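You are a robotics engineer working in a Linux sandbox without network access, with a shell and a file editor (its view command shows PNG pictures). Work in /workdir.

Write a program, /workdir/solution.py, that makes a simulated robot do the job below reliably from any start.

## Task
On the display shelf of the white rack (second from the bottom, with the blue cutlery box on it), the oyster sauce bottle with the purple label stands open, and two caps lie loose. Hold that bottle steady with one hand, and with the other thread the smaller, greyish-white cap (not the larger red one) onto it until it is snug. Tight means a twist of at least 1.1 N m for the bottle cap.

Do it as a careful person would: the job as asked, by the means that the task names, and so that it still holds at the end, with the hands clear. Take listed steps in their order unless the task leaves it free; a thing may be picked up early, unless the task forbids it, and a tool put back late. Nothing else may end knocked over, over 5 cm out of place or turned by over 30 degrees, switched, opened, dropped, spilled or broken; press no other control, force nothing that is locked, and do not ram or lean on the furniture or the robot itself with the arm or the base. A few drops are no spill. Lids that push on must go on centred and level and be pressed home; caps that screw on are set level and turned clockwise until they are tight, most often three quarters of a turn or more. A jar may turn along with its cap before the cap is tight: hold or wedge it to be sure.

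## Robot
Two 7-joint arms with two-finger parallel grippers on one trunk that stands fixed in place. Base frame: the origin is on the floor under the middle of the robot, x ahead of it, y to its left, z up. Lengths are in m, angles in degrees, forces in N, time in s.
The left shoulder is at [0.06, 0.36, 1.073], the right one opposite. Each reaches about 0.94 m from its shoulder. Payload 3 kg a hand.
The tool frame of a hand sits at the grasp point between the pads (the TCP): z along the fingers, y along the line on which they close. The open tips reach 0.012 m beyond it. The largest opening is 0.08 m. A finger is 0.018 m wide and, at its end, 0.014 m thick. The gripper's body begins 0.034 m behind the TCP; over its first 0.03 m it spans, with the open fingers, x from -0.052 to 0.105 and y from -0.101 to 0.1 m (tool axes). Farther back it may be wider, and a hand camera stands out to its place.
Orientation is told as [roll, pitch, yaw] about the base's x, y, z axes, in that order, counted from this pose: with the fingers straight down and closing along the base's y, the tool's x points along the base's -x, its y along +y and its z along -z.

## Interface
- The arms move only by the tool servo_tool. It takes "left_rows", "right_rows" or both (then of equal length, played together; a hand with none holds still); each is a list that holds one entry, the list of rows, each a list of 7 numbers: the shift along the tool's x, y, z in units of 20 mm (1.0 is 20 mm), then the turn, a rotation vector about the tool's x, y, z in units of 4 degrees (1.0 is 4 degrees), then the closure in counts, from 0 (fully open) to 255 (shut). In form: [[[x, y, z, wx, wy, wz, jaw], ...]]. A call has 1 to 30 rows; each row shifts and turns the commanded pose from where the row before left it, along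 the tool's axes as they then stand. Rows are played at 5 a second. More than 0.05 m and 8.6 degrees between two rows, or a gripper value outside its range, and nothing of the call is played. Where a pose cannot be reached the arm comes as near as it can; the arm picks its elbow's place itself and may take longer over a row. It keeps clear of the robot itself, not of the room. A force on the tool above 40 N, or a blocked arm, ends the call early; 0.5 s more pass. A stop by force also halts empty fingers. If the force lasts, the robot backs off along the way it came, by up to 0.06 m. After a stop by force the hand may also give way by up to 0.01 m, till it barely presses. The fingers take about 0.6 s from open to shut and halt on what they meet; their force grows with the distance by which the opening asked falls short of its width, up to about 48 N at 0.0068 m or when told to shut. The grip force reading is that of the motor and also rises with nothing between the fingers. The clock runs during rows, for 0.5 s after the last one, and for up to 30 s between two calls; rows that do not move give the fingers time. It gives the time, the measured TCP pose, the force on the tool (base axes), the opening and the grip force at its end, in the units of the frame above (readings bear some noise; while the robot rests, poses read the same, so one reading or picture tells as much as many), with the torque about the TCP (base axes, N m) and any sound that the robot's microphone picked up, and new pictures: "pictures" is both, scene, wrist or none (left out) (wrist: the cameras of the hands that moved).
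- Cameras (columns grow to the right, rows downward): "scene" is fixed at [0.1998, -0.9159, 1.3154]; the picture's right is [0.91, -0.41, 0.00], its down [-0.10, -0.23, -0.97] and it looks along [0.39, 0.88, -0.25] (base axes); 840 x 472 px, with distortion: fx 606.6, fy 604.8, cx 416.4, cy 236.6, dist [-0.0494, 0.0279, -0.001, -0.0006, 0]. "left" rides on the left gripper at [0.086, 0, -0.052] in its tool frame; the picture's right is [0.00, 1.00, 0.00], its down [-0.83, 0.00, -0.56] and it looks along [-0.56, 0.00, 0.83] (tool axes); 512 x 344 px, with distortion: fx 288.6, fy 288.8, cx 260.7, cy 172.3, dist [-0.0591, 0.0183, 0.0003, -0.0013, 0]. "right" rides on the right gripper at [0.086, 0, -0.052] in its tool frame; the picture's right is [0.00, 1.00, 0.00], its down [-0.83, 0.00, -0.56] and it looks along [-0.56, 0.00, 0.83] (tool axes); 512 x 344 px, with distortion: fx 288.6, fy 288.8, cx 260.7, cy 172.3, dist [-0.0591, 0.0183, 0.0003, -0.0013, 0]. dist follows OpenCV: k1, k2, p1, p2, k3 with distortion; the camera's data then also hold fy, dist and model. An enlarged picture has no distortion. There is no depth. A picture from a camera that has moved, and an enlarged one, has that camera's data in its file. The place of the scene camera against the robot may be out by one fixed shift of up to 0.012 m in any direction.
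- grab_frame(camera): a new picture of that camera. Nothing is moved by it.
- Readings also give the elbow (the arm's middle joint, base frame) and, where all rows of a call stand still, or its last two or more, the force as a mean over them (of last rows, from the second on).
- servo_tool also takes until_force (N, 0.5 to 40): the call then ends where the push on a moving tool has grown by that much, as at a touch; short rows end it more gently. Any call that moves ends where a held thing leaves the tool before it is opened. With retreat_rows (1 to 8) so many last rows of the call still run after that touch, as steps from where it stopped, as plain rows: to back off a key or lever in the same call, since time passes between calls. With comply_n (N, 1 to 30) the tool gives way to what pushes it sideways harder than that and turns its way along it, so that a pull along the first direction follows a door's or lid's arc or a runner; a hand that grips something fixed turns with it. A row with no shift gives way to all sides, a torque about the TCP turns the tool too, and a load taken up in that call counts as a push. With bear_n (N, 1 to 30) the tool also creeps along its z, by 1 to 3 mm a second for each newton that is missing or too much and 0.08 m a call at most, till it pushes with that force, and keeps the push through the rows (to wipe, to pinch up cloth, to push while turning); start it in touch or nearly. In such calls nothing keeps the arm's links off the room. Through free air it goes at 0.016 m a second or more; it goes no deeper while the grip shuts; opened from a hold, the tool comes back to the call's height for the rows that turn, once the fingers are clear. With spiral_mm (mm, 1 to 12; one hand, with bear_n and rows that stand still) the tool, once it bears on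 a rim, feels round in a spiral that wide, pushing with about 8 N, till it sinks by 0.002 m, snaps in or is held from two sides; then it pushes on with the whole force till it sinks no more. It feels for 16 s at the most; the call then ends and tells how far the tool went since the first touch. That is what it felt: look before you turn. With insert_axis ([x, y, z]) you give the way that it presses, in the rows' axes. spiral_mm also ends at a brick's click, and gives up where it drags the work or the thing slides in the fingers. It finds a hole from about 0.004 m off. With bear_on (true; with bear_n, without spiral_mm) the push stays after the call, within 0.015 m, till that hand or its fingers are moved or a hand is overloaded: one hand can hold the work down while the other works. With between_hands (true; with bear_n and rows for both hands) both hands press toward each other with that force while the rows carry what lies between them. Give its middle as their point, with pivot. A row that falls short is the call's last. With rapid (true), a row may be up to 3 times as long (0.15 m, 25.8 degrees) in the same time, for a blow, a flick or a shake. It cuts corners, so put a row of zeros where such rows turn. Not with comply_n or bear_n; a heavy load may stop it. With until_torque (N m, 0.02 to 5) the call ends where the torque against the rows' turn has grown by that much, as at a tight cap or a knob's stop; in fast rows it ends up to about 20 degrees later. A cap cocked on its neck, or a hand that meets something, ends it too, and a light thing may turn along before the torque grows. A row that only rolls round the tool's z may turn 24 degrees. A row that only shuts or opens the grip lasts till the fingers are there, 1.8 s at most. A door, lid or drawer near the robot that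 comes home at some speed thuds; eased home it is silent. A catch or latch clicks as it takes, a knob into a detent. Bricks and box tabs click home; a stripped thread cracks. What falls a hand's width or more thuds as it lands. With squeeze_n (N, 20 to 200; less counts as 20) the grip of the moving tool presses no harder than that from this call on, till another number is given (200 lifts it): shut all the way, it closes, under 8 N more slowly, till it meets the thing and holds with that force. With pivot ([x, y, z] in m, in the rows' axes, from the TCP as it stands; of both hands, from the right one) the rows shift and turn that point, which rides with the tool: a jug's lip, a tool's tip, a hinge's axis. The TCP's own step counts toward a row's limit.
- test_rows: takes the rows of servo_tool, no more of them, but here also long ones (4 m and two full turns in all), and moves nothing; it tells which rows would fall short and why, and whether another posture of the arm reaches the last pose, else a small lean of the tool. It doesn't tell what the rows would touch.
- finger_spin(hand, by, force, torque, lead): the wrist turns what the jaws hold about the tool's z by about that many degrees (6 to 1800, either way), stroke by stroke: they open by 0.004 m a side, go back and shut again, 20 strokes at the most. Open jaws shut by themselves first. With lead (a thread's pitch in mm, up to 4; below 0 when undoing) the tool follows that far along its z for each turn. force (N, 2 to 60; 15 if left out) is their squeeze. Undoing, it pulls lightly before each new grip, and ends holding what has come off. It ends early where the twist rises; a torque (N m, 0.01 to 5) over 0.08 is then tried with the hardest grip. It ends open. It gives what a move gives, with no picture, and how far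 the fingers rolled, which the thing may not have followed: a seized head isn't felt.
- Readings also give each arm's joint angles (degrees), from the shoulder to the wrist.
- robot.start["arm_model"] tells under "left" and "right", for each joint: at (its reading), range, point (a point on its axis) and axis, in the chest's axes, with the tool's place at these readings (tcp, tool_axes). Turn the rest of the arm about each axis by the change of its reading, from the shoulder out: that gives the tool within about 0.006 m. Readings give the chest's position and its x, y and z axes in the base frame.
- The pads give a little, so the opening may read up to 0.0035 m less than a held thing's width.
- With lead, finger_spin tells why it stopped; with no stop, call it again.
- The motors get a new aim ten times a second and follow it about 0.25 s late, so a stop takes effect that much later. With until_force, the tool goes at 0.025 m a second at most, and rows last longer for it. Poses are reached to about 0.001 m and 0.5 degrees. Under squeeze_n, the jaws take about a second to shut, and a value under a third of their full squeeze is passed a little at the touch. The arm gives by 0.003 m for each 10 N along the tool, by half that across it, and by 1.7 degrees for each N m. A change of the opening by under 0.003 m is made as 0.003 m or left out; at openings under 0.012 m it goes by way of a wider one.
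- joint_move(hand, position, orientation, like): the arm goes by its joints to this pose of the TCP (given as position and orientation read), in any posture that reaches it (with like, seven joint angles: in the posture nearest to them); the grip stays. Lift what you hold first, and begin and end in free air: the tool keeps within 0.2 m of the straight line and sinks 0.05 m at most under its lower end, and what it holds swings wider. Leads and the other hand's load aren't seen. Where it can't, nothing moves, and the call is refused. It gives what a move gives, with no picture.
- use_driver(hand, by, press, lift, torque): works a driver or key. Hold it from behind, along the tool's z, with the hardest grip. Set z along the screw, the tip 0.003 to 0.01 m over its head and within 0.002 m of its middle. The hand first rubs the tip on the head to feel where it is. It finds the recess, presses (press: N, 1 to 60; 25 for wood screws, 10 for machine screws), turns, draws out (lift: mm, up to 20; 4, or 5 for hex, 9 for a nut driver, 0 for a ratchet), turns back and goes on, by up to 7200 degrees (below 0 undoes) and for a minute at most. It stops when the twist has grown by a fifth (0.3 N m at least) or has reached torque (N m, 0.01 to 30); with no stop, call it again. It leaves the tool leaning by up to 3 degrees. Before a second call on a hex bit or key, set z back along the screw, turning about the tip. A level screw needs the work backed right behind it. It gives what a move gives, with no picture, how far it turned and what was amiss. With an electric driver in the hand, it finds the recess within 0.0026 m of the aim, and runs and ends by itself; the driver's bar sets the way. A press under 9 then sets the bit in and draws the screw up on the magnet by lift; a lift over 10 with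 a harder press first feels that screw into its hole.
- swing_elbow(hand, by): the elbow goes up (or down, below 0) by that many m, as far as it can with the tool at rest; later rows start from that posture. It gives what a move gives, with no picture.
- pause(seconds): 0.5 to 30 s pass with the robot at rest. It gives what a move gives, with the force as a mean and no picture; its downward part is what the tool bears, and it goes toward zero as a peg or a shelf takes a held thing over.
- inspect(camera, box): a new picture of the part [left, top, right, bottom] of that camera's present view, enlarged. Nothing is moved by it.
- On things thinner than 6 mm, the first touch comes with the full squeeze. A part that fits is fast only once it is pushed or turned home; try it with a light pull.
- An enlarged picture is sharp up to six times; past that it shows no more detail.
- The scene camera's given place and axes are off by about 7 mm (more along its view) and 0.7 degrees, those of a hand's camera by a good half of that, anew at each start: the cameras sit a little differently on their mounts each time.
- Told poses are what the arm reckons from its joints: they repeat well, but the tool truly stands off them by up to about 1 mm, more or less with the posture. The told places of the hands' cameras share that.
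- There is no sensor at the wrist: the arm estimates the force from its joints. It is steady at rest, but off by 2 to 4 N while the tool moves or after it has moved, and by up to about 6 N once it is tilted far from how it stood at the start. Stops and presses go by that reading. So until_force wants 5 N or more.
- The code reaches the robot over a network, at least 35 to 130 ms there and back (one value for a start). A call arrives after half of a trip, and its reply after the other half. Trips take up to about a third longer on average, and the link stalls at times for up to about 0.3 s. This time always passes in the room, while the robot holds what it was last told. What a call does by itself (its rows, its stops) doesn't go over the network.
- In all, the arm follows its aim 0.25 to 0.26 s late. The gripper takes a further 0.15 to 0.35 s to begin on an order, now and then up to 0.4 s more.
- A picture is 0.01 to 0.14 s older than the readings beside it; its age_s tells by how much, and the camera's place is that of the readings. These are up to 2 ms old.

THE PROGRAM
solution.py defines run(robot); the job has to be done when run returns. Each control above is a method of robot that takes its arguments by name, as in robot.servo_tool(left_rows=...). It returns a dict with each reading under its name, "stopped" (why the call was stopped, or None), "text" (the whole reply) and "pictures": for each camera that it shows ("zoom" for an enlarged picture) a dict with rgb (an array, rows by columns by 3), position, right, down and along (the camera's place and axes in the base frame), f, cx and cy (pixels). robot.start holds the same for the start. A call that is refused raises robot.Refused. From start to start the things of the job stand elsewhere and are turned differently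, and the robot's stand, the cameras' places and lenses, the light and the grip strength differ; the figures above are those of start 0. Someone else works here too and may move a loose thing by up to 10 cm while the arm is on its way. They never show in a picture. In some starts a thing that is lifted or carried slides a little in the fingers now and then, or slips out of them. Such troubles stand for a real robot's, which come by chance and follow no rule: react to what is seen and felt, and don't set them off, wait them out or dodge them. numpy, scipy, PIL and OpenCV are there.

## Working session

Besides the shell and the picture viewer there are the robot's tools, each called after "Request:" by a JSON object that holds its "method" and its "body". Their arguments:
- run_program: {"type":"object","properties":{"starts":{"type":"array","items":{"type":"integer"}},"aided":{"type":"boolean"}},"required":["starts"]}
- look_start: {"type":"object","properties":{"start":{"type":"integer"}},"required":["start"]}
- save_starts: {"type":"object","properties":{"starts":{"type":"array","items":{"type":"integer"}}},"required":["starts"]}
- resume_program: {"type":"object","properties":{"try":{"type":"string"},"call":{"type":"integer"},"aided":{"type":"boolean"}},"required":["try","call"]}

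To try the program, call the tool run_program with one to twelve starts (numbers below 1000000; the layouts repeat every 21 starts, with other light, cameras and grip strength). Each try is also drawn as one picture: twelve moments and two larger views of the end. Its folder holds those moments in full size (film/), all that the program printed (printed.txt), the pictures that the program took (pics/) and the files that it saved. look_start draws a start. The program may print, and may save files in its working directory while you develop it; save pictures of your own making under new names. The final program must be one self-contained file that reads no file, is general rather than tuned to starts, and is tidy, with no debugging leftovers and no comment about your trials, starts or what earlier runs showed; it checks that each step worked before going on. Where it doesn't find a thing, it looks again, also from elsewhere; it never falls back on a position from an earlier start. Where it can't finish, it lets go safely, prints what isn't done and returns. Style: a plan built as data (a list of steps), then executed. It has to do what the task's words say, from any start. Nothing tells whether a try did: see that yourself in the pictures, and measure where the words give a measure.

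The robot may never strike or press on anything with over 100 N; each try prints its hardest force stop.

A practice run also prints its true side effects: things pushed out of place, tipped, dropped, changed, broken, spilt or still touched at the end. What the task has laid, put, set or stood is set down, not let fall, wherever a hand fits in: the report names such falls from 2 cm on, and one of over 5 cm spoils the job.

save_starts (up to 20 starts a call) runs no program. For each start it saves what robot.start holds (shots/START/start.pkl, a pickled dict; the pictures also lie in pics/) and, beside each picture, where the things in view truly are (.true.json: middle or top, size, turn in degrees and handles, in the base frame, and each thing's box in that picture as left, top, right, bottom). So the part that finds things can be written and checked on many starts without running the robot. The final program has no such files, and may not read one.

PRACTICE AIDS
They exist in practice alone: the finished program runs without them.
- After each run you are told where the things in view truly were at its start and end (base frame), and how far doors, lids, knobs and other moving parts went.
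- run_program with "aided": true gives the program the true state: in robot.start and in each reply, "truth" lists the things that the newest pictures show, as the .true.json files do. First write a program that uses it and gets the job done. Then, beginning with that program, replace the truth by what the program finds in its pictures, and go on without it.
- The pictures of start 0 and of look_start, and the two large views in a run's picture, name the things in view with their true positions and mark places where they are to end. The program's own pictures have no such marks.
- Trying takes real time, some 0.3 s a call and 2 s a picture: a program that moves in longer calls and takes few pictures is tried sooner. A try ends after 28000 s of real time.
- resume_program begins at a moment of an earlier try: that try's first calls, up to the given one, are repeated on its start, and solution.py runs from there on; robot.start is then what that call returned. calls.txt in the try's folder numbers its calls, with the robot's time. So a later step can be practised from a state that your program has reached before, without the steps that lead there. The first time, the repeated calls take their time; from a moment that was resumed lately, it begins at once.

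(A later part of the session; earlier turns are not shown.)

```bash
cd /workdir; cat src/b_plan.py
```

```text
# ---------------------------------------------------------------- the room
BOTTLE_BALLS = np.array([(.027, .03), (.06, .029), (.09, .028), (.12, .024), (.145, .021), (.168, .02)])
AMPLE = 0.04             # clearance that counts as ample
LEAST = 0.2              # lowest score of a way that may be taken


def corner_distance(a, b):
    """Signed distance from the region where both a and b are below zero."""
    return np.hypot(np.maximum(a, 0), np.maximum(b, 0)) + np.minimum(np.maximum(a, b), 0)


def bottle_balls(foot):
    return np.asarray(foot)[..., None, :] + BOTTLE_BALLS[:, :1] * UP, BOTTLE_BALLS[:, 1]


def joined(*groups):
    return np.concatenate([g[0] for g in groups]), np.concatenate([g[1] for g in groups])


def apart(centres, radii, group):
    """Clearance between balls (any leading axes) and one group of balls."""
    others, sizes = group
    square = (centres ** 2).sum(-1)[..., None] + (others ** 2).sum(-1) - 2 * centres @ others.T
    return ((np.sqrt(np.maximum(square, 0)) - sizes).min(-1) - radii).min(-1)


class Rack:
    """The rack's frame: u runs into the shelf, v to the left from the inside of the left post."""

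    CELL = 0.01
    GRID_LOW = np.array([-0.1, -BAY_WIDTH, SHELF_Z])
    GRID_SHAPE = (60, 112, 39)

    def __init__(self, yaw, front, left):
        self.yaw = yaw
        self.axes = turn(2, yaw)
        self.origin = self.axes @ [front, left, 0]
        self.clutter = np.ones(self.GRID_SHAPE)     # distance from the other things on the shelf
        self.passage = np.ones(self.GRID_SHAPE[:2])   # room round a bottle that is carried low

    def local(self, points):
        return (points - self.origin) @ self.axes

    def world(self, points):
        return np.asarray(points, float) @ self.axes.T + self.origin

    def cells(self):
        return self.GRID_LOW + (np.stack(np.indices(self.GRID_SHAPE), -1) + 0.5) * self.CELL

    def fill(self, taken, cap):
        spots = self.cells()[:, :, 0]
        from_cap = np.linalg.norm((spots - self.local(cap))[..., :2], axis=-1) - CAP_RADIUS
        taken = taken & (from_cap > 0.014)[..., None]
        self.clutter = (ndimage.distance_transform_edt(~taken) - 0.5) * self.CELL
        self.passage = np.minimum.reduce([self.clutter.min(-1), from_cap, -spots[..., 1]]) - BOTTLE_RADIUS

    def sample(self, field, points):
        index = (self.local(points) - self.GRID_LOW) / self.CELL - 0.5
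        return ndimage.map_coordinates(field, np.moveaxis(index, -1, 0)[:field.ndim], order=1, mode="nearest")

    def from_clutter(self, points):
        return self.sample(self.clutter, points)

    def way_out(self):
        """For each place on the shelf, how far the bottle has to go to leave it."""
        cost = self.CELL * np.where(self.passage > 0.018, 1, np.where(self.passage > 0.008, 2, 12))
        goal = self.cells()[:, :, 0, 0] < OVER_EDGE - 0.03
        left = np.where(goal, 0, 9.0)
        for _ in range(sum(left.shape)):
            straight = ndimage.minimum_filter(left, footprint=[[0, 1, 0], [1, 0, 1], [0, 1, 0]]) + cost
            left = np.minimum.reduce([left, straight, ndimage.minimum_filter(left, 3) + 1.41 * cost])
        return left

    def from_frame(self, points):
        """Distance from the rack, taken as a wall with one open bay, and from the robot's stand."""
        u, v, z = np.moveaxis(self.local(points), -1, 0)
        inside = np.minimum.reduce([z - SHELF_Z, CEILING_Z - z, -v, v + BAY_WIDTH])
        x, y = points[..., 0], points[..., 1]
        return np.minimum.reduce([corner_distance(-u, inside), BAY_DEPTH - u,
                                  corner_distance(x - 0.21, z - 0.74), corner_distance(x + 0.04, np.abs(y) - 0.13)])

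    def clearance(self, centres, radii):
        return (np.minimum(self.from_frame(centres), self.from_clutter(centres)) - radii).min(-1)


# ---------------------------------------------------------------- choosing the ways
STAND_OFF = 0.10         # a hand starts its straight run at the bottle from this far
OVER_EDGE = -0.04
LIFT = 0.015             # the bottle is carried just over the shelf
HOVER = 0.062            # height of the TCP over the mouth while the hand looks at it
CAP_GRIP_Z = SHELF_Z + 0.0145
POSTURE_DOUBT = 5.0      # degrees by which the arm's own choice of posture may differ from the plan
SPARE = np.array([18, 45, 18, 18, 18, 25, 18])   # how far a winding route keeps from each joint's stops


def neck_pose(foot, yaw, dip):
    axes = aimed(yaw, dip)
    return foot + NECK_GRIP * UP - PAD_AHEAD * axes[..., 2], axes


def cap_pose(cap, axes):
    return cap * [1, 1, 0] + CAP_GRIP_Z * UP - PAD_AHEAD * axes[..., 2] * [1, 1, 0], axes


def backed(pose, by):
    """The pose drawn back level, against the way that its fingers point."""
    place, axes = pose
    return place - by * unit(axes[..., 2] * [1, 1, 0]), axes


def raised(pose, by):
    return pose[0] + np.asarray(by)[..., None] * UP, pose[1]


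def best_few(scores, count, kinds=None):
    """The numbers of the best usable entries, at most two of each kind."""
    chosen, used = [], {}
    for i in np.argsort(-scores):
        if scores[i] < LEAST or len(chosen) == count:
            break
        kind = i if kinds is None else kinds[i]
        if used.get(kind, 0) < 2:
            used[kind] = used.get(kind, 0) + 1
            chosen.append(i)
    return np.array(chosen, int)


def grid(*values):
    return [g.ravel() for g in np.meshgrid(*values, indexing="ij")]


class Planner:
    """Finds postures and ways that keep clear of the rack, the things on it and the other arm."""

    def __init__(self, arms, rack):
        self.arms, self.rack = arms, rack
        self.rng = np.random.default_rng(0)

    def body(self, hand, q):
        return self.arms[hand].balls(q), BALL_RADIUS

    def score(self, hand, q, avoid=None):
        """Scores of postures: 1 and more is ample room all round, 0 is touching or at a stop."""
        arm = self.arms[hand]
        centres = arm.balls(q)
        room = self.rack.clearance(centres[..., 4:, :], BALL_RADIUS[4:] - BALL_SLACK[4:])
        if avoid is not None:
            room = np.minimum(room, apart(centres, BALL_RADIUS, avoid))
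        trunk = arm.shoulder + np.array([0, -0.12, -0.24])[:, None] * UP, np.array([0.11, 0.07, 0.09])
        room = np.minimum(room, apart(centres[..., 15:, :], BALL_RADIUS[15:], trunk))
        return np.minimum(room / AMPLE, arm.ease(q))

    def play(self, hand, q, rows, avoid=None):
        """Follows small steps from postures q; gives the postures on the way and the way's score."""
        trail, sure = self.arms[hand].follow(q, rows)
        scores = np.minimum(self.score(hand, trail[..., 1:, :], avoid), 1.5)
        haste = np.abs(np.diff(trail, axis=-2)).max((-1, -2))
        worst = np.minimum.reduce([scores.min(-1), (24 - haste) / 12, sure])
        return trail, np.minimum(worst, 1) + 0.1 * scores.mean(-1)

    def run(self, hand, q, poses, avoid=None):
        return self.play(hand, q, sweep(poses), avoid)

    def rehearse(self, hand, postures, ways, avoid=None):
        """The scores of ways with any numbers of poses, each begun a little off its posture to either side."""
        rows = [sweep(poses) for poses in ways]
        rows = zip(*[steps + steps[-1:] * (max(map(len, rows)) - len(steps)) for steps in rows])
        rows = [[np.array(part) for part in zip(*row)] for row in rows]
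        postures = np.array(postures)
        off = POSTURE_DOUBT * self.arms[hand].self_motion(postures)
        return self.play(hand, np.array([postures - off, postures + off]), rows, avoid)[1].min(0)

    def reversible(self, hand, ways, avoid=None):
        """Those of the ways that the arm can also go backward, with the worse of the two scores."""
        if ways:
            back = self.rehearse(hand, [w.trail[-1] for w in ways], [w.poses[::-1] for w in ways], avoid)
            for way, score in zip(ways, back):
                way.score = min(way.score, score)
        return sorted((way for way in ways if way.score > LEAST), key=lambda way: -way.score)

    def elbow_swing(self, hand, q, poses):
        """How far to raise the elbow before the tool goes on from the first of the poses, and that way's score."""
        arm = self.arms[hand]
        swings, motion = np.array([0, -6, 6, -12, 12, -20, 20]), arm.self_motion(q)
        scores = self.run(hand, q + swings[:, None] * motion, poses[:1] + poses)[1]
        best = (np.minimum(scores, 0.4) - 0.005 * np.abs(swings)).argmax()
        low, high = arm.links([q, q + motion])[0][:, 2, 2]
        return swings[best] * (high - low), scores[best]

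    def options(self, hand, pose, count, avoid=None, spacing=10.0):
        """The best postures for a row of poses, and the number of the pose of each."""
        q, which = self.arms[hand].postures(*pose, spacing)
        front = np.abs(q[:, 0]) < 115
        q, which = q[front], which[front]
        if len(q):
            keep = best_few(np.minimum(self.score(hand, q, avoid), 1.2) - 0.0005 * np.abs(q[:, 2]), count, which)
            q, which = q[keep], which[keep]
        return q, which

    def station(self, hand, q, spot, dip, avoid):
        """A short route from posture q to a good one for looking into the bay from about this spot, or None."""
        back, aside, lean = grid([0, 0.04, 0.08], [0, -0.04, 0.04, -0.08, 0.08, -0.14, 0.14], [0, -6, 6])
        places = spot + np.column_stack([-back, aside, 0 * back]) @ self.rack.axes.T
        axes = aimed(self.rack.yaw - 25 * (places @ self.rack.axes[:, 1]), dip + lean) @ turn(2, 180)
        options, which = self.arms[hand].postures(places, axes)
        if not len(options):
            return None
        scores = self.score(hand, options, avoid)
        cost = (2 * back + 2 * np.abs(aside) + 0.01 * np.abs(lean))[which] + 0.0015 * np.abs(options - q).sum(-1)
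        cost += 0.002 * np.abs(options[:, 2]) + 0.03 * np.maximum(-self.arms[hand].leeway(options), 0)
        merit = np.where(scores > 0.6, 3 + np.minimum(scores, 1) - cost, 0)
        routes = (self.route(hand, q, options[i], avoid, winding=False) for i in best_few(merit, 8, which))
        return next((route for route in routes if route), None)

    def extend(self, hand, ways, feet, yaws, count, to_go=0.0):
        """Adds one leg to each way of carrying the bottle and keeps the best."""
        starts = np.array([w.poses[-1][0] for w in ways]), np.array([w.poses[-1][1] for w in ways])
        ends = neck_pose(feet, yaws, np.array([w.dip for w in ways]))
        trail, scores = self.run(hand, [w.trail[-1] for w in ways], [starts, ends])
        passed = np.array([w.foot for w in ways])[:, None]
        passed = passed + (feet[:, None] - passed) * np.linspace(0, 1, 16)[1:, None]
        gone = np.linalg.norm((passed - ways[0].home)[..., :2], axis=-1)
        cramped = max(0, 0.02 - self.rack.sample(self.rack.passage, ways[0].home[None])[0])
        room = self.rack.sample(self.rack.passage, passed) + cramped * np.maximum(0, 1 - gone / 0.08)
        room = np.where(self.rack.local(passed)[..., 0] < OVER_EDGE, 1, room)
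        scores = np.minimum.reduce([scores, room.min(-1) / 0.025, [w.score for w in ways]])
        rank = 2 + np.minimum(scores, 0.9) + 0.15 * np.minimum(self.score(hand, trail[:, -1]), 1.5) - 1.5 * to_go
        keep = best_few(np.where(scores > LEAST, rank, 0), count, [w.kind for w in ways])
        return self.reversible(hand, [SimpleNamespace(**{
            **vars(ways[i]), "score": scores[i], "foot": feet[i], "yaw": yaws[i],
            "poses": ways[i].poses + [(ends[0][i], ends[1][i])],
            "trail": np.concatenate([ways[i].trail, trail[i, 1:]])}) for i in keep])

    def exits(self, hand, foot):
        """Ways to take the standing bottle by its neck and bring it upright over the shelf's edge."""
        arm, rack, rng = self.arms[hand], self.rack, self.rng
        yaw, dip = grid(bearing(foot - arm.shoulder) + np.arange(-36, 61, 6) * arm.mirror, [0, 10, 20, 30, 40])
        pose = neck_pose(foot, yaw, dip)
        q, which = self.options(hand, pose, 260, spacing=6.0)
        ways = [SimpleNamespace(score=1.2, home=foot, foot=foot, yaw=yaw[n], dip=dip[n], kind=i,
                                poses=[(pose[0][n], pose[1][n])], trail=q[i][None]) for i, n in enumerate(which)]
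        for back in (0, 0.045):
            if ways:
                yaws = np.array([w.yaw for w in ways])
                ways = self.extend(hand, ways, foot + LIFT * UP - back * heading_of(yaws), yaws, 200)
        to_go = rack.way_out()
        out = []
        for _ in range(7):
            out += [w for w in ways if rack.local(w.foot)[0] < OVER_EDGE]
            ways = [w for w in ways if rack.local(w.foot)[0] >= OVER_EDGE]
            if not ways:
                break
            ways = ways * (600 // len(ways))
            now = np.array([w.foot for w in ways])
            tries = now[:, None] + heading_of(rng.uniform(0, 360, (len(now), 6))) * rng.uniform(0.05, 0.17, (len(now), 6, 1))
            left = rack.sample(to_go, tries)
            feet = tries[np.arange(len(now)), left.argmin(-1)]
            swing = np.linalg.norm(feet - now, axis=-1) * rng.uniform(-40, 300, len(now))
            ways = self.extend(hand, ways, feet, np.array([w.yaw for w in ways]) + arm.mirror * swing, 80,
                               left.min(-1))
        return sorted(out, key=lambda w: -min(w.score, 0.9) + 0.03 * len(w.poses))[:80]

    def carries(self, hand, exits, bench):
        """These ways, carried on till the bottle's foot is at the point bench, with the ways to and from them."""
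        arm = self.arms[hand]
        n, swing = grid(np.arange(len(exits)), np.arange(-50, 71, 20))
        yaws = bearing(bench - arm.shoulder) + arm.mirror * swing
        ways = self.extend(hand, [exits[i] for i in n], np.tile(bench, (len(n), 1)), yaws, 40)
        if not ways:
            return []
        end = np.array([w.poses[-1][0] for w in ways]), np.array([w.poses[-1][1] for w in ways])
        trail, scores = self.run(hand, [w.trail[-1] for w in ways], [end, backed(end, STAND_OFF)])
        for way, away, score in zip(ways, trail, scores):
            way.away, way.score = away, min(way.score, score)
        ways = sorted(ways, key=lambda w: -w.score)[:10]
        for way in ways:
            way.entry = self.retreat(hand, way.trail[0], way.poses[0], way.poses[3:])
        trips = [w.entry.poses[::-1] + w.poses + [backed(w.poses[-1], STAND_OFF)] for w in ways]
        scores = self.rehearse(hand, [w.entry.trail[-1] for w in ways] + [w.away[-1] for w in ways],
                               trips + [trip[::-1] for trip in trips])
        for way, score in zip(ways, scores.reshape(2, -1).min(0)):
            way.score = min(way.score, way.entry.score, score)
        return ways

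    def retreat(self, hand, q, grip, known):
        """The best way for the open hand from the standing bottle's neck to outside the rack.

        It goes straight back, or joins a known way out.
        """
        clear = backed(grip, STAND_OFF)
        first, near = self.run(hand, q, [grip, clear])
        depth = (self.rack.local(clear[0])[0] + 0.08) / np.cos(np.radians(bearing(grip[1][:, 2]) - self.rack.yaw))
        known = [pose for pose in known if (pose[0] - clear[0]) @ grip[1][:, 2] < 0.03]
        ways = []
        for poses in [[backed(clear, np.clip(depth, 0.04, 0.6))]] + [known[k:] for k in range(len(known))]:
            trail, score = self.run(hand, first[-1], [clear] + poses, bottle_balls(grip[0] * [1, 1, 0] + SHELF_Z * UP))
            ways.append(SimpleNamespace(score=min(score, near, 0.9), poses=[clear] + poses, trail=trail))
        return max(ways, key=lambda way: way.score - 0.03 * len(way.poses))

    def holds(self, hand, bench):
        """Ways for a level hand between the bottle's body at the bench and a place to wait, best first."""
        arm = self.arms[hand]
        yaw = bearing(bench - arm.shoulder) + arm.mirror * np.arange(10, 91, 10)
        axes = aimed(yaw, 0 * yaw) @ turn(2, 180)
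        place = bench + BODY_GRIP * UP - PAD_AHEAD * axes[..., 2]
        q, which = self.options(hand, (place, axes), 18)
        if not len(q):
            return []
        poses = [(place[which], axes[which]), backed((place[which], axes[which]), STAND_OFF)]
        trail, scores = self.run(hand, q, poses)
        return self.reversible(hand, [SimpleNamespace(score=scores[i], poses=[(p[i], r[i]) for p, r in poses], trail=trail[i])
                                      for i in best_few(scores, 10, which)])[:6]

    def screwing(self, hand, bench, avoid):
        """Postures for an upright hand over the mouth, with room to turn all round; best first."""
        yaw = np.arange(0, 360, 30.0)
        place = np.tile(bench + (BOTTLE_HEIGHT + HOVER) * UP, (len(yaw), 1))
        axes = aimed(yaw, 90 + 0 * yaw)
        q, which = self.options(hand, (place, axes), 24, avoid)
        if not len(q):
            return []
        trail, scores = self.run(hand, q, [(place[which], axes[which]), (place[which] - HOVER * UP, axes[which])], avoid)
        spun = np.repeat(trail[:, -1:], 12, 1)
        spun[..., 6] = np.linspace(-180, 90, 12)
        scores = np.minimum(scores, self.score(hand, spun, avoid).min(-1))
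        merit = np.minimum(scores, 1) * (1 - 0.002 * np.abs(q[:, 2]) - 0.001 * np.abs(q[:, 6] + 45))
        return [SimpleNamespace(score=scores[i], q=q[i]) for i in best_few(merit, 4)]

    def cap_ways(self, hand, cap, dips, avoid=None, quarters=(0,)):
        """Ways from the cap to outside the rack, best first; the hand may turn by quarters over the cap."""
        arm = self.arms[hand]
        toward = bearing(cap - arm.shoulder)
        yaw, dip = grid(toward + (np.arange(0, 360, 20) if min(dips) == 90 else np.arange(-40, 41, 10)), dips)
        place, axes = cap_pose(cap, aimed(yaw, dip))
        q, which = self.options(hand, (place, axes), 40, avoid)
        if not len(q):
            return []
        n, out_yaw, quarter = grid(np.arange(len(q)), np.array([0, 0.5, 1]) * wrap(toward - self.rack.yaw), quarters)
        grip = place[which[n]], axes[which[n]]
        over = raised(grip, 0.035)
        way = heading_of(out_yaw + self.rack.yaw)
        outside = over[0] - way * ((self.rack.local(cap)[0] + 0.13) / (way @ self.rack.axes[:, 0]))[:, None], over[1]
        poses = [grip, over, outside, raised(outside, 0.08)]
        trail, scores = self.run(hand, q[n], poses, avoid)
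        if any(quarters):
            scores = np.minimum(scores, self.run(hand, q[n], [grip, (grip[0], grip[1] @ turn(2, quarter))], avoid)[1])
        scores = scores - 0.004 * (90 - dip[which[n]])
        ways = [SimpleNamespace(score=scores[i], poses=[(p[i], r[i]) for p, r in poses], trail=trail[i], quarter=quarter[i])
                for i in best_few(scores, 8, n)]
        return self.reversible(hand, ways, avoid)[:4]

    def any_cap_ways(self, hand, cap, avoid=None):
        """Ways that centre the cap between the fingers; failing those, ways that can bring it nearer."""
        centring = self.cap_ways(hand, cap, [90], avoid, (-90, 90))
        if centring and centring[0].score > 0.4:
            return centring
        plain = self.cap_ways(hand, cap, [90], avoid) + self.cap_ways(hand, cap, [80, 70, 62], avoid)
        return sorted(plain, key=lambda way: -way.score)

    def cap_move(self, hand, q, grip, avoid):
        """The best place near the shelf's edge to which the held cap can go, to be centred there."""
        here = self.rack.local(grip[0])
        best, best_score = None, LEAST
        for u, v in zip(*grid([0.035, 0.07], here[1] + np.arange(-0.12, 0.13, 0.04))):
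            spot = self.rack.world([u, v, SHELF_Z])
            there = cap_pose(spot, grip[1])
            room = self.rack.from_clutter(np.linspace(grip[0], there[0], 12)).min() - CAP_RADIUS
            score = min(room / 0.03, self.run(hand, q, [grip, raised(grip, 0.02), raised(there, 0.02), there], avoid)[1])
            if score > best_score:
                score = min(score, max([way.score for way in self.cap_ways(hand, spot, [90], avoid, (-90, 90))], default=0))
            if score > best_score:
                best, best_score = spot, score
        return best

    def benches(self, holder):
        """Places in the air before the rack where the bottle's foot might be held."""
        x, y, z = grid(np.arange(0.30, 0.66, 0.05), np.arange(-0.3, 0.31, 0.1), [0.84, 0.92])
        points = np.stack([x, y, z], -1)
        u = self.rack.local(points)[:, 0]
        reach = [np.linalg.norm((points - self.arms[h].shoulder)[:, :2], axis=-1) for h in (holder, OTHER[holder])]
        cost = np.abs(u + 0.2) + np.abs(reach[0] - 0.55) + np.abs(reach[1] - 0.6) + 0.3 * (z - SHELF_Z)
        return [points[i] for i in np.argsort(cost) if u[i] < -0.125]

    def teamwork(self, foot, cap, best=None):
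        """Chooses the worker, the bench and the ways there, unless the best choice so far is as good."""
        workers = []
        for hand in self.arms:
            caps = self.any_cap_ways(hand, cap)
            exits = self.exits(hand, foot) if caps else []
            if exits:
                ease = min(max(w.score for w in exits), caps[0].score, 1.0)
                workers.append((ease + 0.2 * (caps[0].quarter != 0), hand, exits, ease))
        for _, hand, exits, ease in sorted(workers, key=lambda w: -w[0]):
            for tried, bench in enumerate(self.benches(OTHER[hand])[:30]):
                if best and best.score > min(0.75 - 0.015 * tried, 0.85 * ease):
                    break
                team = self.team_at(hand, exits, cap, bench, best.score if best else LEAST)
                best = team or best
        return best

    def team_at(self, worker, exits, cap, bench, to_beat):
        holder = OTHER[worker]
        holds = [h for h in self.holds(holder, bench) if h.score > to_beat]
        carries = [c for c in self.carries(worker, exits, bench) if c.score > to_beat] if holds else []
        pairs = []
        for carry in carries:
            feet = np.array([place for place, _ in sweep(carry.poses)]) - NECK_GRIP * UP
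            moving = self.body(worker, np.concatenate([carry.trail, carry.entry.trail]))
            for hold in holds:
                waiting, holding = self.body(holder, hold.trail[-1]), self.body(holder, hold.trail[0])
                room = min(apart(*moving, waiting).min(), apart(*bottle_balls(feet), waiting).min(),
                           apart(*self.body(holder, hold.trail), self.body(worker, carry.trail[-1])).min(),
                           apart(*self.body(worker, carry.away), holding).min())
                pairs.append((min(hold.score, carry.score, room / AMPLE), hold, carry))
        tried, best = [], None
        for score, hold, carry in sorted(pairs, key=lambda p: -p[0]):
            if score <= to_beat or len(tried) == 3 or any(hold is h for h in tried):
                continue
            tried.append(hold)
            holding = self.body(holder, hold.trail[0])
            screws = [screw for screw in self.screwing(worker, bench, holding) if screw.score > to_beat]
            caps = self.any_cap_ways(worker, cap, joined(holding, bottle_balls(bench))) if screws else []
            if caps and caps[0].score > to_beat:
                to_beat = min(score, screws[0].score, caps[0].score)
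                best = SimpleNamespace(score=to_beat, worker=worker, holder=holder, bench=bench, hold=hold, carry=carry)
        return best

    def route(self, hand, start, goal, avoid, winding=True):
        """Postures from start to goal with straight, clear legs in joint space between them, or None."""
        arm = self.arms[hand]
        ends = np.array([start, goal])

        def rated(q):
            return np.minimum(self.score(hand, q, avoid), 0.75 + arm.leeway(q) / 12)

        def clear(a, b):
            q = np.linspace(a, b, int(np.abs(b - a).max() / 4) + 2)
            need = np.minimum((at_ends + np.abs(q[:, None] - ends).max(-1) / 80).min(-1), 0.75)
            return (rated(q) >= need).all()

        at_ends = rated(ends) - 0.1
        if self.score(hand, goal, avoid) < 0.1:
            return None
        if clear(start, goal):
            return [start, goal]
        vias = start + (goal - start) * self.rng.random((900, 7)) + self.rng.normal(0, np.linspace(5, 40, 900), (7, 900)).T
        vias = vias[rated(vias) > 0.9]
        lengths = np.linalg.norm(arm.balls(vias)[:, None] - arm.balls(ends), axis=-1).mean(-1).sum(-1)
        for via in vias[np.argsort(lengths + 0.01 * np.maximum(np.abs(vias[:, 1]) - 45, 0))[:250]]:
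            if clear(start, via) and clear(via, goal):
                return [start, via, goal]
        path = self.winding_route(arm, start, goal, clear) if winding else None
        return path and self.drawn_taut(path, clear)

    def winding_route(self, arm, start, goal, clear):
        """Grows trees of clear legs from both ends till they meet."""
        trees = [[[start]], [[goal]]]
        for attempt in range(4000):
            mine, theirs = trees[attempt % 2], trees[1 - attempt % 2]
            spare = np.maximum(SPARE - attempt / 40, 18)
            aim = start + (goal - start) * self.rng.random(7) + self.rng.normal(0, 15 + attempt / 30, 7)
            aim = np.clip(aim, arm.low + spare, arm.high - spare)
            near = min(mine, key=lambda branch: np.abs(branch[-1] - aim).sum())
            new = near[-1] + (aim - near[-1]) * 40 / max(40, np.abs(aim - near[-1]).max())
            if clear(near[-1], new):
                mine.append(near + [new])
                meet = min(theirs, key=lambda branch: np.abs(branch[-1] - new).sum())
                if clear(new, meet[-1]):
                    return (mine[-1] + meet[::-1])[::-1 if attempt % 2 else 1]
        return None

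    def drawn_taut(self, path, clear):
        """The path with its corners cut and its needless postures left out."""
        for _ in range(300):
            cut = np.sort(self.rng.uniform(0, len(path) - 1, 2))
            first, last = cut.astype(int)
            ends = [path[k] + share * (path[k + 1] - path[k]) for k, share in zip((first, last), cut % 1)]
            if first < last and clear(*ends):
                path = path[:first + 1] + ends + path[last + 1:]
        short = path[:1]
        while len(path) > 1:
            path = path[next(k for k in range(len(path) - 1, 0, -1) if k == 1 or clear(path[0], path[k])):]
            short.append(path[0])
        return short
```

```bash
cd /workdir; cat src/d_move.py src/e_job.py
```

```text
# ---------------------------------------------------------------- driving the robot
ROW_SHIFT, ROW_TURN, MOST_ROWS = 0.02, 4.0, 30


class Hands:
    """The robot's controls, with the newest readings and each gripper's present order."""

    def __init__(self, robot):
        self.robot = robot
        self.now = dict(robot.start)
        self.jaw = {"left": 0, "right": 0}

    def call(self, control, **arguments):
        try:
            reply = getattr(self.robot, control)(**arguments)
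        except self.robot.Refused as refusal:
            raise Trouble(f"{control} was refused: {refusal}") from refusal
        self.now.update(reply)
        return reply

    def pose(self, hand):
        return np.array(self.now[hand + "_position"]), axes_of(self.now[hand + "_orientation"])

    def posture(self, hand):
        return np.array(self.now[hand + "_joint angles"])

    def gap(self, hand):
        return self.now[hand + "_finger_gap"]

    def torque(self, hand):
        return np.array(self.now[hand + "_torque"])

    def play(self, hand, rows, **options):
        """Plays rows without their jaw values; tells why the tool was stopped, if it was."""
        rows = [[float(value) for value in row] + [self.jaw[hand]] for row in rows]
        for first in range(0, len(rows), MOST_ROWS):
            stopped = self.call("servo_tool", **{hand + "_rows": [rows[first:first + MOST_ROWS]]}, **options)["stopped"]
            if stopped:
                return stopped
        return None

    def move(self, hand, poses, step=0.02, **options):
        """Moves the tool through poses in straight legs."""
        trail = [self.pose(hand)]
        trail += sweep(trail + list(poses), step)
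        return self.play(hand, [[*r0.T @ (p1 - p0) / ROW_SHIFT, *np.degrees(rotvec(r0.T @ r1)) / ROW_TURN]
                                for (p0, r0), (p1, r1) in zip(trail, trail[1:])], **options)

    def roll(self, hand, degrees, step=20.0, rests=0, **options):
        """Turns the tool about its own axis, clockwise as it looks."""
        count = int(abs(degrees) / step) + 1
        return self.play(hand, [[0] * 5 + [degrees / count / ROW_TURN]] * count + [[0] * 6] * rests, **options)

    def open(self, hand, gap=FULL_GAP):
        self.jaw[hand] = int(round(255 * (1 - gap / FULL_GAP)))
        self.play(hand, np.zeros((4, 6)))

    def release(self, hand, gap=FULL_GAP):
        """Opens by degrees, so that what was held does not go along with a finger."""
        held = self.gap(hand)
        for width in (held - 0.0005, held + 0.0035, held + 0.0085, gap):
            self.open(hand, np.clip(width, 0, gap))

    def shut(self, hand, squeeze=200):
        self.jaw[hand] = 255
        self.play(hand, np.zeros((6, 6)), squeeze_n=squeeze)

    def jump(self, arm, path):
        """Goes by the joints along a path of postures, in short legs; tells whether the arm kept to it."""
        for start, end in zip(path, path[1:]):
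            for like in np.linspace(start, end, int(np.abs(end - start).max() / 30) + 2)[1:]:
                place, axes = arm.tool(like)
                try:
                    stopped = self.call("joint_move", hand=arm.hand, position=place.tolist(),
                                        orientation=orientation_of(axes), like=like.tolist())["stopped"]
                except Trouble:
                    return False
                if stopped:
                    raise Trouble(stopped)
                if np.linalg.norm(arm.balls(self.posture(arm.hand)) - arm.balls(like), axis=-1).max() > 0.05:
                    return False
        return True


# ---------------------------------------------------------------- the steps of the job
HIGH, LOW = (1.2, 72), (0.93, 45)      # height and dip of a hand that looks into the bay
STATIONS = [(hand, side * across, level) for hand, side in (("left", 1), ("right", -1))
            for across, level in ((0.08, HIGH), (0.25, HIGH), (0.42, HIGH), (0.44, LOW), (0.12, LOW), (0.33, LOW))]
GAPS = {"neck": (0.027, 0.036), "body": (0.046, 0.057), "cap": (0.033, 0.042)}
WRIST_SWEEP = (-185.0, 95.0)           # the part of the last joint's range that is used for turning
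CAP_DROP = 0.014                       # a cap taken from the shelf has its lower rim this far beyond the TCP
ENTERED = 0.0055                       # a cap that sinks this far past the rim is over the neck
ASIDE = [0, 0.0045]                    # a cap that is this far off the middle lands on the rim
# Offsets at which the cap is tried on the mouth. The fingers centre it along y, so they reach farther along x.
HOPS = sorted(([x + 0.00065 * (y != 0), y] for x, y in zip(*grid(0.0013 * np.arange(-5, 6), [0, 0.0011, -0.0011]))),
              key=lambda hop: np.hypot(hop[0], 1.5 * hop[1]))
TIGHT, WELL_TIGHT, AMPLY_TIGHT = 1.1, 1.2, 1.4   # N m
CAPPED_GRIP = 0.004                    # the capped bottle is taken this much higher than the open one


def angle_between(a, b):
    return np.degrees(np.arctan2(np.linalg.norm(np.cross(a, b)), a @ b))


def swing_onto(a, b):
    """The shortest rotation that turns the direction a into b."""
    return from_rotvec(np.cross(a, b) / np.sinc(angle_between(a, b) / 180))


class Job:
    """What is known about the room and the work so far, and the steps that do the work."""

    def __init__(self, robot):
        self.hands = Hands(robot)
        self.arms = {hand: Arm(hand, robot.start) for hand in OTHER}
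        pictures = robot.start["pictures"]
        self.shifts = {hand: mount_shift(pictures[hand], self.hands.pose(hand)) for hand in OTHER}
        self.views = [View(pictures[hand], self.shifts[hand]) for hand in OTHER]
        self.scene = View(pictures["scene"], fingers=False)
        self.rack = self.planner = self.team = self.worker = self.holder = None
        self.foot = self.cap = None            # where the bottle and the cap were found on the shelf
        self.bottle_is = self.cap_is = "on the shelf"
        self.in_holder = None                  # the bottle's mouth and axis in the holder's tool frame
        self.cap_way = None
        self.way_back = []                     # poses by which the worker came to where it is
        self.surveys = 0

    # ------------------------------------------------------------ moving and looking
    def look(self, hand):
        return View(self.hands.call("grab_frame", camera=hand)["pictures"][hand], self.shifts[hand])

    def holds(self, hand, part):
        return GAPS[part][0] < self.hands.gap(hand) < GAPS[part][1]

    def mouth(self):
        """The held bottle's mouth and axis."""
        place, axes = self.hands.pose(self.holder)
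        return place + axes @ self.in_holder[0], axes @ self.in_holder[1]

    def note_mouth(self, mouth, up):
        place, axes = self.hands.pose(self.holder)
        self.in_holder = (mouth - place) @ axes, up @ axes

    def obstacles(self, hand, other_posture=None):
        """The other arm, and the bottle if that arm holds it."""
        other = OTHER[hand]
        body = self.planner.body(other, self.hands.posture(other) if other_posture is None else other_posture)
        if self.bottle_is == "in the holder":
            return joined(body, bottle_balls(self.mouth()[0] - BOTTLE_HEIGHT * UP))
        return body

    def path(self, hand, q, other_posture=None):
        return self.planner.route(hand, self.hands.posture(hand), q, self.obstacles(hand, other_posture))

    def travel(self, hand, goal, path=None):
        """Goes by the joints to the posture goal, planning anew wherever the arm strays from its route."""
        for _ in range(5):
            path = path or self.path(hand, goal)
            if path is None:
                break
            if self.hands.jump(self.arms[hand], path):
                return
            path = None
        raise Trouble(f"the {hand} arm has no clear way")

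    def glide(self, hand, poses, step=0.02):
        stopped = self.hands.move(hand, poses, step)
        if stopped or np.linalg.norm(self.hands.pose(hand)[0] - poses[-1][0]) > 0.006:
            raise Trouble(stopped or f"the {hand} hand fell short of its aim")

    def advance(self, poses, step=0.02):
        """Moves the worker on, keeping note of the way back."""
        for pose in poses:
            self.way_back.insert(0, self.hands.pose(self.worker))
            self.glide(self.worker, [pose], step)

    def withdraw(self):
        """Takes the worker back the way it came."""
        while self.way_back:
            self.glide(self.worker, self.way_back[:1])
            del self.way_back[0]

    def take_stock(self):
        """After a setback, notes what is no longer between the worker's fingers."""
        if self.worker and self.hands.gap(self.worker) < GAPS["neck"][0]:
            self.hands.open(self.worker)
            if self.bottle_is == "in the worker":
                self.bottle_is = "on the shelf"
            if self.cap_is == "in the worker":
                self.cap_is = "on the shelf"

    def tour(self, hands):
        """Pictures of the bay from stations before it; each new tour stands a little elsewhere."""
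        aside = (0, 0.07, -0.07)[self.surveys % 3]
        self.surveys += 1
        views = []
        for hand, across, (height, dip) in STATIONS:
            hand = hand if hand in hands else OTHER[hand]
            spot = self.rack.axes @ [self.rack.origin @ self.rack.axes[:, 0] - 0.1, across + aside, height]
            path = self.planner.station(hand, self.hands.posture(hand), spot, dip, self.obstacles(hand))
            if path:
                self.hands.jump(self.arms[hand], path)
                if np.linalg.norm(self.hands.pose(hand)[0] - self.arms[hand].tool(path[-1])[0]) < 0.02:
                    views.append(self.look(hand))
        if len(views) < 2:
            raise Trouble("there is no room to look at the shelf")
        return views

    def wrist_room(self, way):
        """How far the worker's wrist can still roll: clockwise for way 1, back for way -1."""
        mirror = self.arms[self.worker].mirror
        return mirror * (WRIST_SWEEP[int(way * mirror > 0)] - self.hands.posture(self.worker)[6])

    # ------------------------------------------------------------ finding
    def find_rack(self):
        yaw = find_yaw(self.views)
        front = find_front(self.views + [self.scene], yaw)
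        if front is None:
            for hand in OTHER:
                place, axes = self.hands.pose(hand)
                self.glide(hand, [(place - 0.04 * X, axes @ turn(2, -25 * self.arms[hand].mirror))])
                self.views.append(self.look(hand))
            raise Trouble("the rack's front was not seen")
        self.rack = Rack(yaw, front, 5.0)
        self.planner = Planner(self.arms, self.rack)

    def back_off(self):
        """Draws each hand straight away from the rack till it has room to move freely."""
        for hand in OTHER:
            q, (place, axes) = self.hands.posture(hand), self.hands.pose(hand)
            way = [(place - by * self.rack.axes[:, 0], axes) for by in np.arange(0, 0.13, 0.02)]
            trail, _ = self.arms[hand].follow(q, way)
            best = np.minimum(self.planner.score(hand, trail[1:], self.obstacles(hand)), 1.3).argmax()
            if best:
                self.glide(hand, [way[best]])

    def survey(self):
        self.withdraw()
        views = self.tour(OTHER)
        yaw = find_yaw(views)
        front = find_front(views, yaw)
        left = None if front is None else find_left_post(views + [self.scene], yaw, front)
        if left is None:
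            raise Trouble("the rack's posts were not seen")
        rack = Rack(yaw, front, left)
        self.foot, self.cap = find_bottle(views, rack), find_cap(views, rack)
        if self.foot is None or self.cap is None:
            raise Trouble(f"the {'bottle' if self.foot is None else 'grey cap'} was not seen on the shelf")
        rack.fill(find_clutter(views, rack, self.foot), self.cap)
        self.rack, self.planner = rack, Planner(self.arms, rack)

    # ------------------------------------------------------------ the bottle
    def take_places(self):
        team = None
        for _ in range(5):
            team = self.planner.teamwork(self.foot, self.cap, team)
            if team and team.score > 0.55:
                break
        if team is None:
            raise Trouble("no way was found to bring the bottle out")
        self.team, self.worker, self.holder = team, team.worker, team.holder
        goals = {self.holder: team.hold.away[-1], self.worker: team.carry.entry.trail[-1]}
        for first in goals:
            paths = self.path(first, goals[first]), self.path(OTHER[first], goals[OTHER[first]], goals[first])
            if all(paths):
                break
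        for hand, path in zip((first, OTHER[first]), paths):
            self.travel(hand, goals[hand], path)

    def reach_bottle(self):
        """Goes up to the bottle's neck in short stages, looking each time whether it still stands there."""
        poses = self.team.carry.poses
        way = sweep(self.team.carry.entry.poses[::-1] + [backed(poses[0], STAND_OFF), backed(poses[0], 0.05)], 0.06, 20)
        for pose in way:
            self.advance([pose])
            if np.linalg.norm(pose[0] - poses[0][0]) < 0.3:
                seen = find_bottle([self.look(self.worker)], self.rack)
                if seen is not None and np.linalg.norm(seen - self.foot) > 0.022:
                    raise Trouble("the bottle is no longer where it was")
        if seen is None:
            raise Trouble("the bottle was not seen from near by")
        poses[:-1] = [(place + seen - self.foot, axes) for place, axes in poses[:-1]]
        self.foot = seen
        self.advance([backed(poses[0], 0.04), poses[0]], 0.01)

    def bring_bottle(self):
        poses = self.team.carry.poses
        self.hands.shut(self.worker)
        if not self.holds(self.worker, "neck"):
            self.hands.release(self.worker)
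            raise Trouble("the fingers did not find the bottle's neck")
        self.glide(self.worker, poses[1:2], 0.005)
        self.bottle_is, self.way_back = "in the worker", []
        self.advance(poses[2:])

    def hand_over(self):
        hold, neck = self.team.hold.pose, self.team.carry.poses[-1]
        self.glide(self.holder, [hold], 0.01)
        self.hands.shut(self.holder)
        if not self.holds(self.holder, "body"):
            self.hands.release(self.holder)
            self.glide(self.holder, [backed(hold, STAND_OFF)])
            raise Trouble("the holding hand did not get the bottle")
        self.note_mouth(self.team.bench + BOTTLE_HEIGHT * UP, UP)
        self.hands.release(self.worker)
        self.bottle_is, self.way_back = "in the holder", []
        self.glide(self.worker, [backed(neck, STAND_OFF)])

    def hover(self, height):
        """Brings the upright worker over the held bottle."""
        mouth = self.team.bench + BOTTLE_HEIGHT * UP
        place, axes = self.hands.pose(self.worker)
        if axes[2, 2] > -0.98 or np.linalg.norm(place - mouth) > 0.13:
            self.travel(self.worker, self.team.screw.q)
        place, axes = self.hands.pose(self.worker)
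        axes = swing_onto(axes[:, 2], -UP) @ axes
        self.glide(self.worker, [(place * [1, 1, 0] + (mouth + height) * UP, axes), (mouth + height * UP, axes)], 0.01)
        self.way_back = []

    def true_up(self):
        """Measures the held bottle from four sides and has the holder stand it upright at the bench."""
        aim = self.team.bench + BOTTLE_HEIGHT * UP
        height = HOVER
        for _ in range(4):
            self.hover(height)
            views = []
            for share in (None, 1 / 3, 1 / 2, 1):
                self.hands.roll(self.worker, self.wrist_room(1) if share is None else share * self.wrist_room(-1), rests=2)
                views.append(self.look(self.worker))
            place, axes = self.hands.pose(self.holder)
            seen = find_held_bottle(views, place + PAD_AHEAD * axes[:, 2], self.mouth()[0], self.cap_is == "on the bottle")
            if seen is None:
                height += 0.015
                continue
            self.note_mouth(*seen)
            mouth, up = seen
            if angle_between(up, UP) < 2 and np.linalg.norm(mouth - aim) < 0.005:
                return
            swing = swing_onto(up, UP)
            self.glide(self.holder, [(aim - swing @ (mouth - place), swing @ axes)], 0.005)
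        raise Trouble("the bottle was not seen upright in the holding hand")

    # ------------------------------------------------------------ the cap
    def lay_cap(self):
        """Lays the cap back where it was taken, if the worker holds it."""
        self.withdraw()
        if self.cap_is == "in the worker":
            self.travel(self.worker, self.cap_way.q)
            self.advance(self.cap_way.poses[-2:0:-1])
            self.set_cap_down(self.cap_way.poses[0])

    def set_cap_down(self, grip):
        self.advance([raised(grip, 0.015)], 0.01)
        self.hands.move(self.worker, [raised(grip, -0.001)], 0.002, until_force=6)
        self.hands.release(self.worker)
        self.cap_is, self.cap = "on the shelf", grip[0] * [1, 1, 0] + SHELF_Z * UP
        self.withdraw()

    def seek_cap(self):
        """Looks for the cap anew, unless its place is known."""
        self.lay_cap()
        if self.cap is None:
            self.cap = find_cap(self.tour([self.worker]), self.rack)
        if self.cap is None:
            raise Trouble("the grey cap was not seen on the shelf")

    def reach_cap(self):
        """Goes over the cap and looks at it; gives the pose in which to grip it."""
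        cap, self.cap = self.cap, None
        for way in self.planner.any_cap_ways(self.worker, cap, self.obstacles(self.worker)):
            path = self.path(self.worker, way.q)
            if path:
                break
        else:
            raise Trouble("no way was found to the cap")
        self.cap_way = way
        self.travel(self.worker, way.q, path)
        self.advance(way.poses[-2:0:-1])
        seen = find_cap([self.look(self.worker)], self.rack, cap)
        if seen is None or np.linalg.norm(seen - cap) > 0.02:
            self.cap = seen
            raise Trouble("the cap is no longer where it was")
        return cap_pose(seen, way.poses[0][1])

    def pinch_cap(self):
        self.hands.shut(self.worker, 20)
        if not self.holds(self.worker, "cap"):
            self.hands.release(self.worker)
            raise Trouble("the fingers did not get the cap")

    def take_cap(self, may_shift=True):
        """Takes the cap after two grips at right angles, which bring it onto the tool's axis.

        Where there is no room for that, the cap is first shifted to a place nearer the shelf's edge.
        """
        grip = self.reach_cap()
        quarter, nearer = self.cap_way.quarter, None
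        if may_shift and not quarter:
            nearer = self.planner.cap_move(self.worker, self.hands.posture(self.worker), grip, self.obstacles(self.worker))
        if nearer is None and grip[1][2, 2] > -0.999:
            raise Trouble("the cap cannot be taken level")
        self.advance([raised(grip, 0.03), grip], 0.01)
        if quarter:
            self.hands.roll(self.worker, quarter)
            self.pinch_cap()
            self.hands.release(self.worker, 0.06)
            self.hands.roll(self.worker, -quarter)
        self.pinch_cap()
        self.cap_way.poses[0], self.cap_is = grip, "in the worker"
        if nearer is None:
            self.withdraw()
            return
        there = cap_pose(nearer, grip[1])
        self.glide(self.worker, [raised(grip, 0.02)], 0.01)
        self.way_back = [raised(there, 0.035)] + self.cap_way.poses[2:]
        self.glide(self.worker, [raised(there, 0.02)], 0.01)
        self.set_cap_down(there)
        self.take_cap(may_shift=False)

    def check_cap(self):
        if not self.holds(self.worker, "cap"):
            raise Trouble("the cap slipped from the fingers")

    def over_mouth(self, height, offset=(0, 0)):
        """The worker's pose on the bottle's axis, this high over the mouth."""
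        mouth, up = self.mouth()
        axes = self.hands.pose(self.worker)[1]
        axes = swing_onto(axes[:, 2], -up) @ axes
        return mouth + height * up + axes[:, :2] @ offset, axes

    def set_cap(self):
        """Feels for the rim's height with the cap, then tries places round the middle till the cap sinks past it."""
        self.check_cap()
        self.way_back = [self.over_mouth(HOVER)]
        holding, landings, rim = self.hands.pose(self.holder), [], CAP_DROP + 0.005
        for offset in [ASIDE] + HOPS:
            if np.linalg.norm(self.hands.pose(self.holder)[0] - holding[0]) > 0.003:
                self.glide(self.worker, [self.over_mouth(rim + 0.015)], 0.01)
                self.glide(self.holder, [holding], 0.005)
            self.glide(self.worker, [self.over_mouth(rim + 0.006, offset)], 0.01)
            self.hands.move(self.worker, [self.over_mouth(rim - 0.018, offset)], 0.002, until_force=6)
            self.check_cap()
            mouth, up = self.mouth()
            height = (self.hands.pose(self.worker)[0] - mouth) @ up
            if landings and height < rim - ENTERED:
                self.cap_is, self.way_back = "on the bottle", []
                return
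            landings.append(height)
            rim = np.median(landings)
            self.glide(self.worker, [self.over_mouth(rim + 0.006, offset)], 0.005)
        raise Trouble("the cap does not go over the neck")

    def twist(self):
        """The twist between the hands about the bottle's axis, as the arms read it."""
        return (self.hands.torque(self.worker) - self.hands.torque(self.holder)) @ self.mouth()[1] / 2

    def regrip(self, roll, squeeze):
        """Takes the cap on the bottle anew; gives the twist that is read while the fingers are open."""
        self.hands.release(self.worker, 0.05)
        self.hands.roll(self.worker, roll)
        self.glide(self.worker, [self.over_mouth(0)], 0.005)
        self.hands.roll(self.worker, 2, rests=2)
        idle = self.twist()
        self.hands.shut(self.worker, squeeze)
        if not self.holds(self.worker, "cap"):
            raise Trouble("the fingers did not get the cap on the bottle")
        return idle

    def run_down(self):
        """Turns the cap clockwise under a light push till it meets its seat."""
        for _ in range(6):
            if self.hands.roll(self.worker, self.wrist_room(1), 10, bear_n=5, until_torque=0.35):
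                return
            self.regrip(self.wrist_room(-1), 20)
        raise Trouble("the cap turns without end")

    def tighten(self):
        """Turns the cap in short strokes of the hardest grip, closing along the holder's fingers."""
        peaks = np.zeros(1)
        while len(peaks) < 15 and (peaks > WELL_TIGHT).sum() < 2 and (peaks > 0.6).sum() < 5:
            across = bearing(self.hands.pose(self.worker)[1][:, 1]) - bearing(self.hands.pose(self.holder)[1][:, 2])
            rolls = (across - 27) % 180 + np.arange(-360, 181, 180)
            fitting = rolls[(rolls > self.wrist_room(-1) - 5) & (rolls < self.wrist_room(1) - 50)]
            idle = self.regrip(min(fitting, key=abs), 200)
            twists = []
            while len(twists) < 13 and self.holds(self.worker, "cap"):
                self.hands.roll(self.worker, 4, rests=2)
                twists.append(self.twist() - idle)
                if twists[-1] > AMPLY_TIGHT:
                    return
            peaks = np.append(peaks, max(twists))
        if peaks.max() < TIGHT:
            raise Trouble(f"the twist reached only {peaks.max():.2f} N m")

    # ------------------------------------------------------------ putting things back
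    def free_worker(self):
        """Lets go of the cap: on the bottle, or else back on the shelf."""
        if self.cap_is == "on the bottle" and self.bottle_is == "in the holder":
            self.hands.release(self.worker)
        self.lay_cap()

    def take_back(self):
        if self.bottle_is != "in the holder":
            return
        self.true_up()
        capped = self.cap_is == "on the bottle"
        neck = raised(self.team.carry.poses[-1], CAPPED_GRIP * capped)
        self.travel(self.worker, self.team.carry.away[-1])
        self.advance([backed(neck, 0.05), neck], 0.01)
        self.hands.shut(self.worker)
        if not self.holds(self.worker, "cap" if capped else "neck"):
            self.hands.release(self.worker)
            raise Trouble("the working hand did not get the bottle back")
        self.hands.release(self.holder)
        self.bottle_is = "in the worker"
        self.way_back = [raised(pose, CAPPED_GRIP * capped) for pose in self.team.carry.poses[-2:0:-1]]
        self.glide(self.holder, [backed(self.hands.pose(self.holder), STAND_OFF)])

    def stand_back(self):
        if self.bottle_is != "in the worker":
            return
        self.withdraw()
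        self.hands.move(self.worker, [raised(self.hands.pose(self.worker), -LIFT - 0.006)], 0.002, until_force=8)
        self.hands.release(self.worker)
        self.bottle_is = "on the shelf"
        self.way_back = list(self.team.carry.entry.poses)
        self.glide(self.worker, [backed(self.hands.pose(self.worker), STAND_OFF)], 0.01)
        seen = find_bottle([self.look(self.worker)], self.rack, self.cap_is == "on the bottle")
        self.withdraw()
        if seen is None or np.linalg.norm(seen - self.foot) > 0.04:
            raise Trouble("the bottle was not seen standing in its place")


# Each step: what it does, how, and the step from which to try again if it fails.
WORK = [("find the rack", Job.find_rack, "find the rack"),
        ("draw the hands back from the rack", Job.back_off, None),
        ("find the bottle and the cap", Job.survey, "find the bottle and the cap"),
        ("bring the arms into place", Job.take_places, "find the bottle and the cap"),
        ("reach for the bottle", Job.reach_bottle, "find the bottle and the cap"),
        ("bring the bottle out", Job.bring_bottle, "find the bottle and the cap"),
        ("hold the bottle steady", Job.hand_over, "hold the bottle steady"),
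        ("find the cap", Job.seek_cap, "find the cap"),
        ("pick up the cap", Job.take_cap, "find the cap"),
        ("hold the bottle upright under the cap", Job.true_up, "find the cap"),
        ("set the cap on the bottle", Job.set_cap, "find the cap"),
        ("run the cap down its thread", Job.run_down, None),
        ("tighten the cap", Job.tighten, None)]
TIDYING = [("let go of the cap", Job.free_worker, "let go of the cap"),
           ("take the bottle back", Job.take_back, "let go of the cap"),
           ("stand the bottle in its place", Job.stand_back, None)]
MOST_SETBACKS = 7


def execute(job, steps):
    """Does the steps in their order; gives the names of those that are not done."""
    names = [name for name, _, _ in steps]
    index = setbacks = 0
    while index < len(steps):
        name, action, again = steps[index]
        try:
            action(job)
            index += 1
        except Trouble as trouble:
            print(f"Could not {name}: {trouble}")
            job.take_stock()
            setbacks += 1
            if again is None or setbacks > MOST_SETBACKS:
                break
            index = names.index(again)
    return names[index:]


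def run(robot):
    job = Job(robot)
    undone = execute(job, WORK) + execute(job, TIDYING)
    print("Not done: " + "; ".join(undone) if undone else "The cap is tight and the bottle stands in its place.")
```

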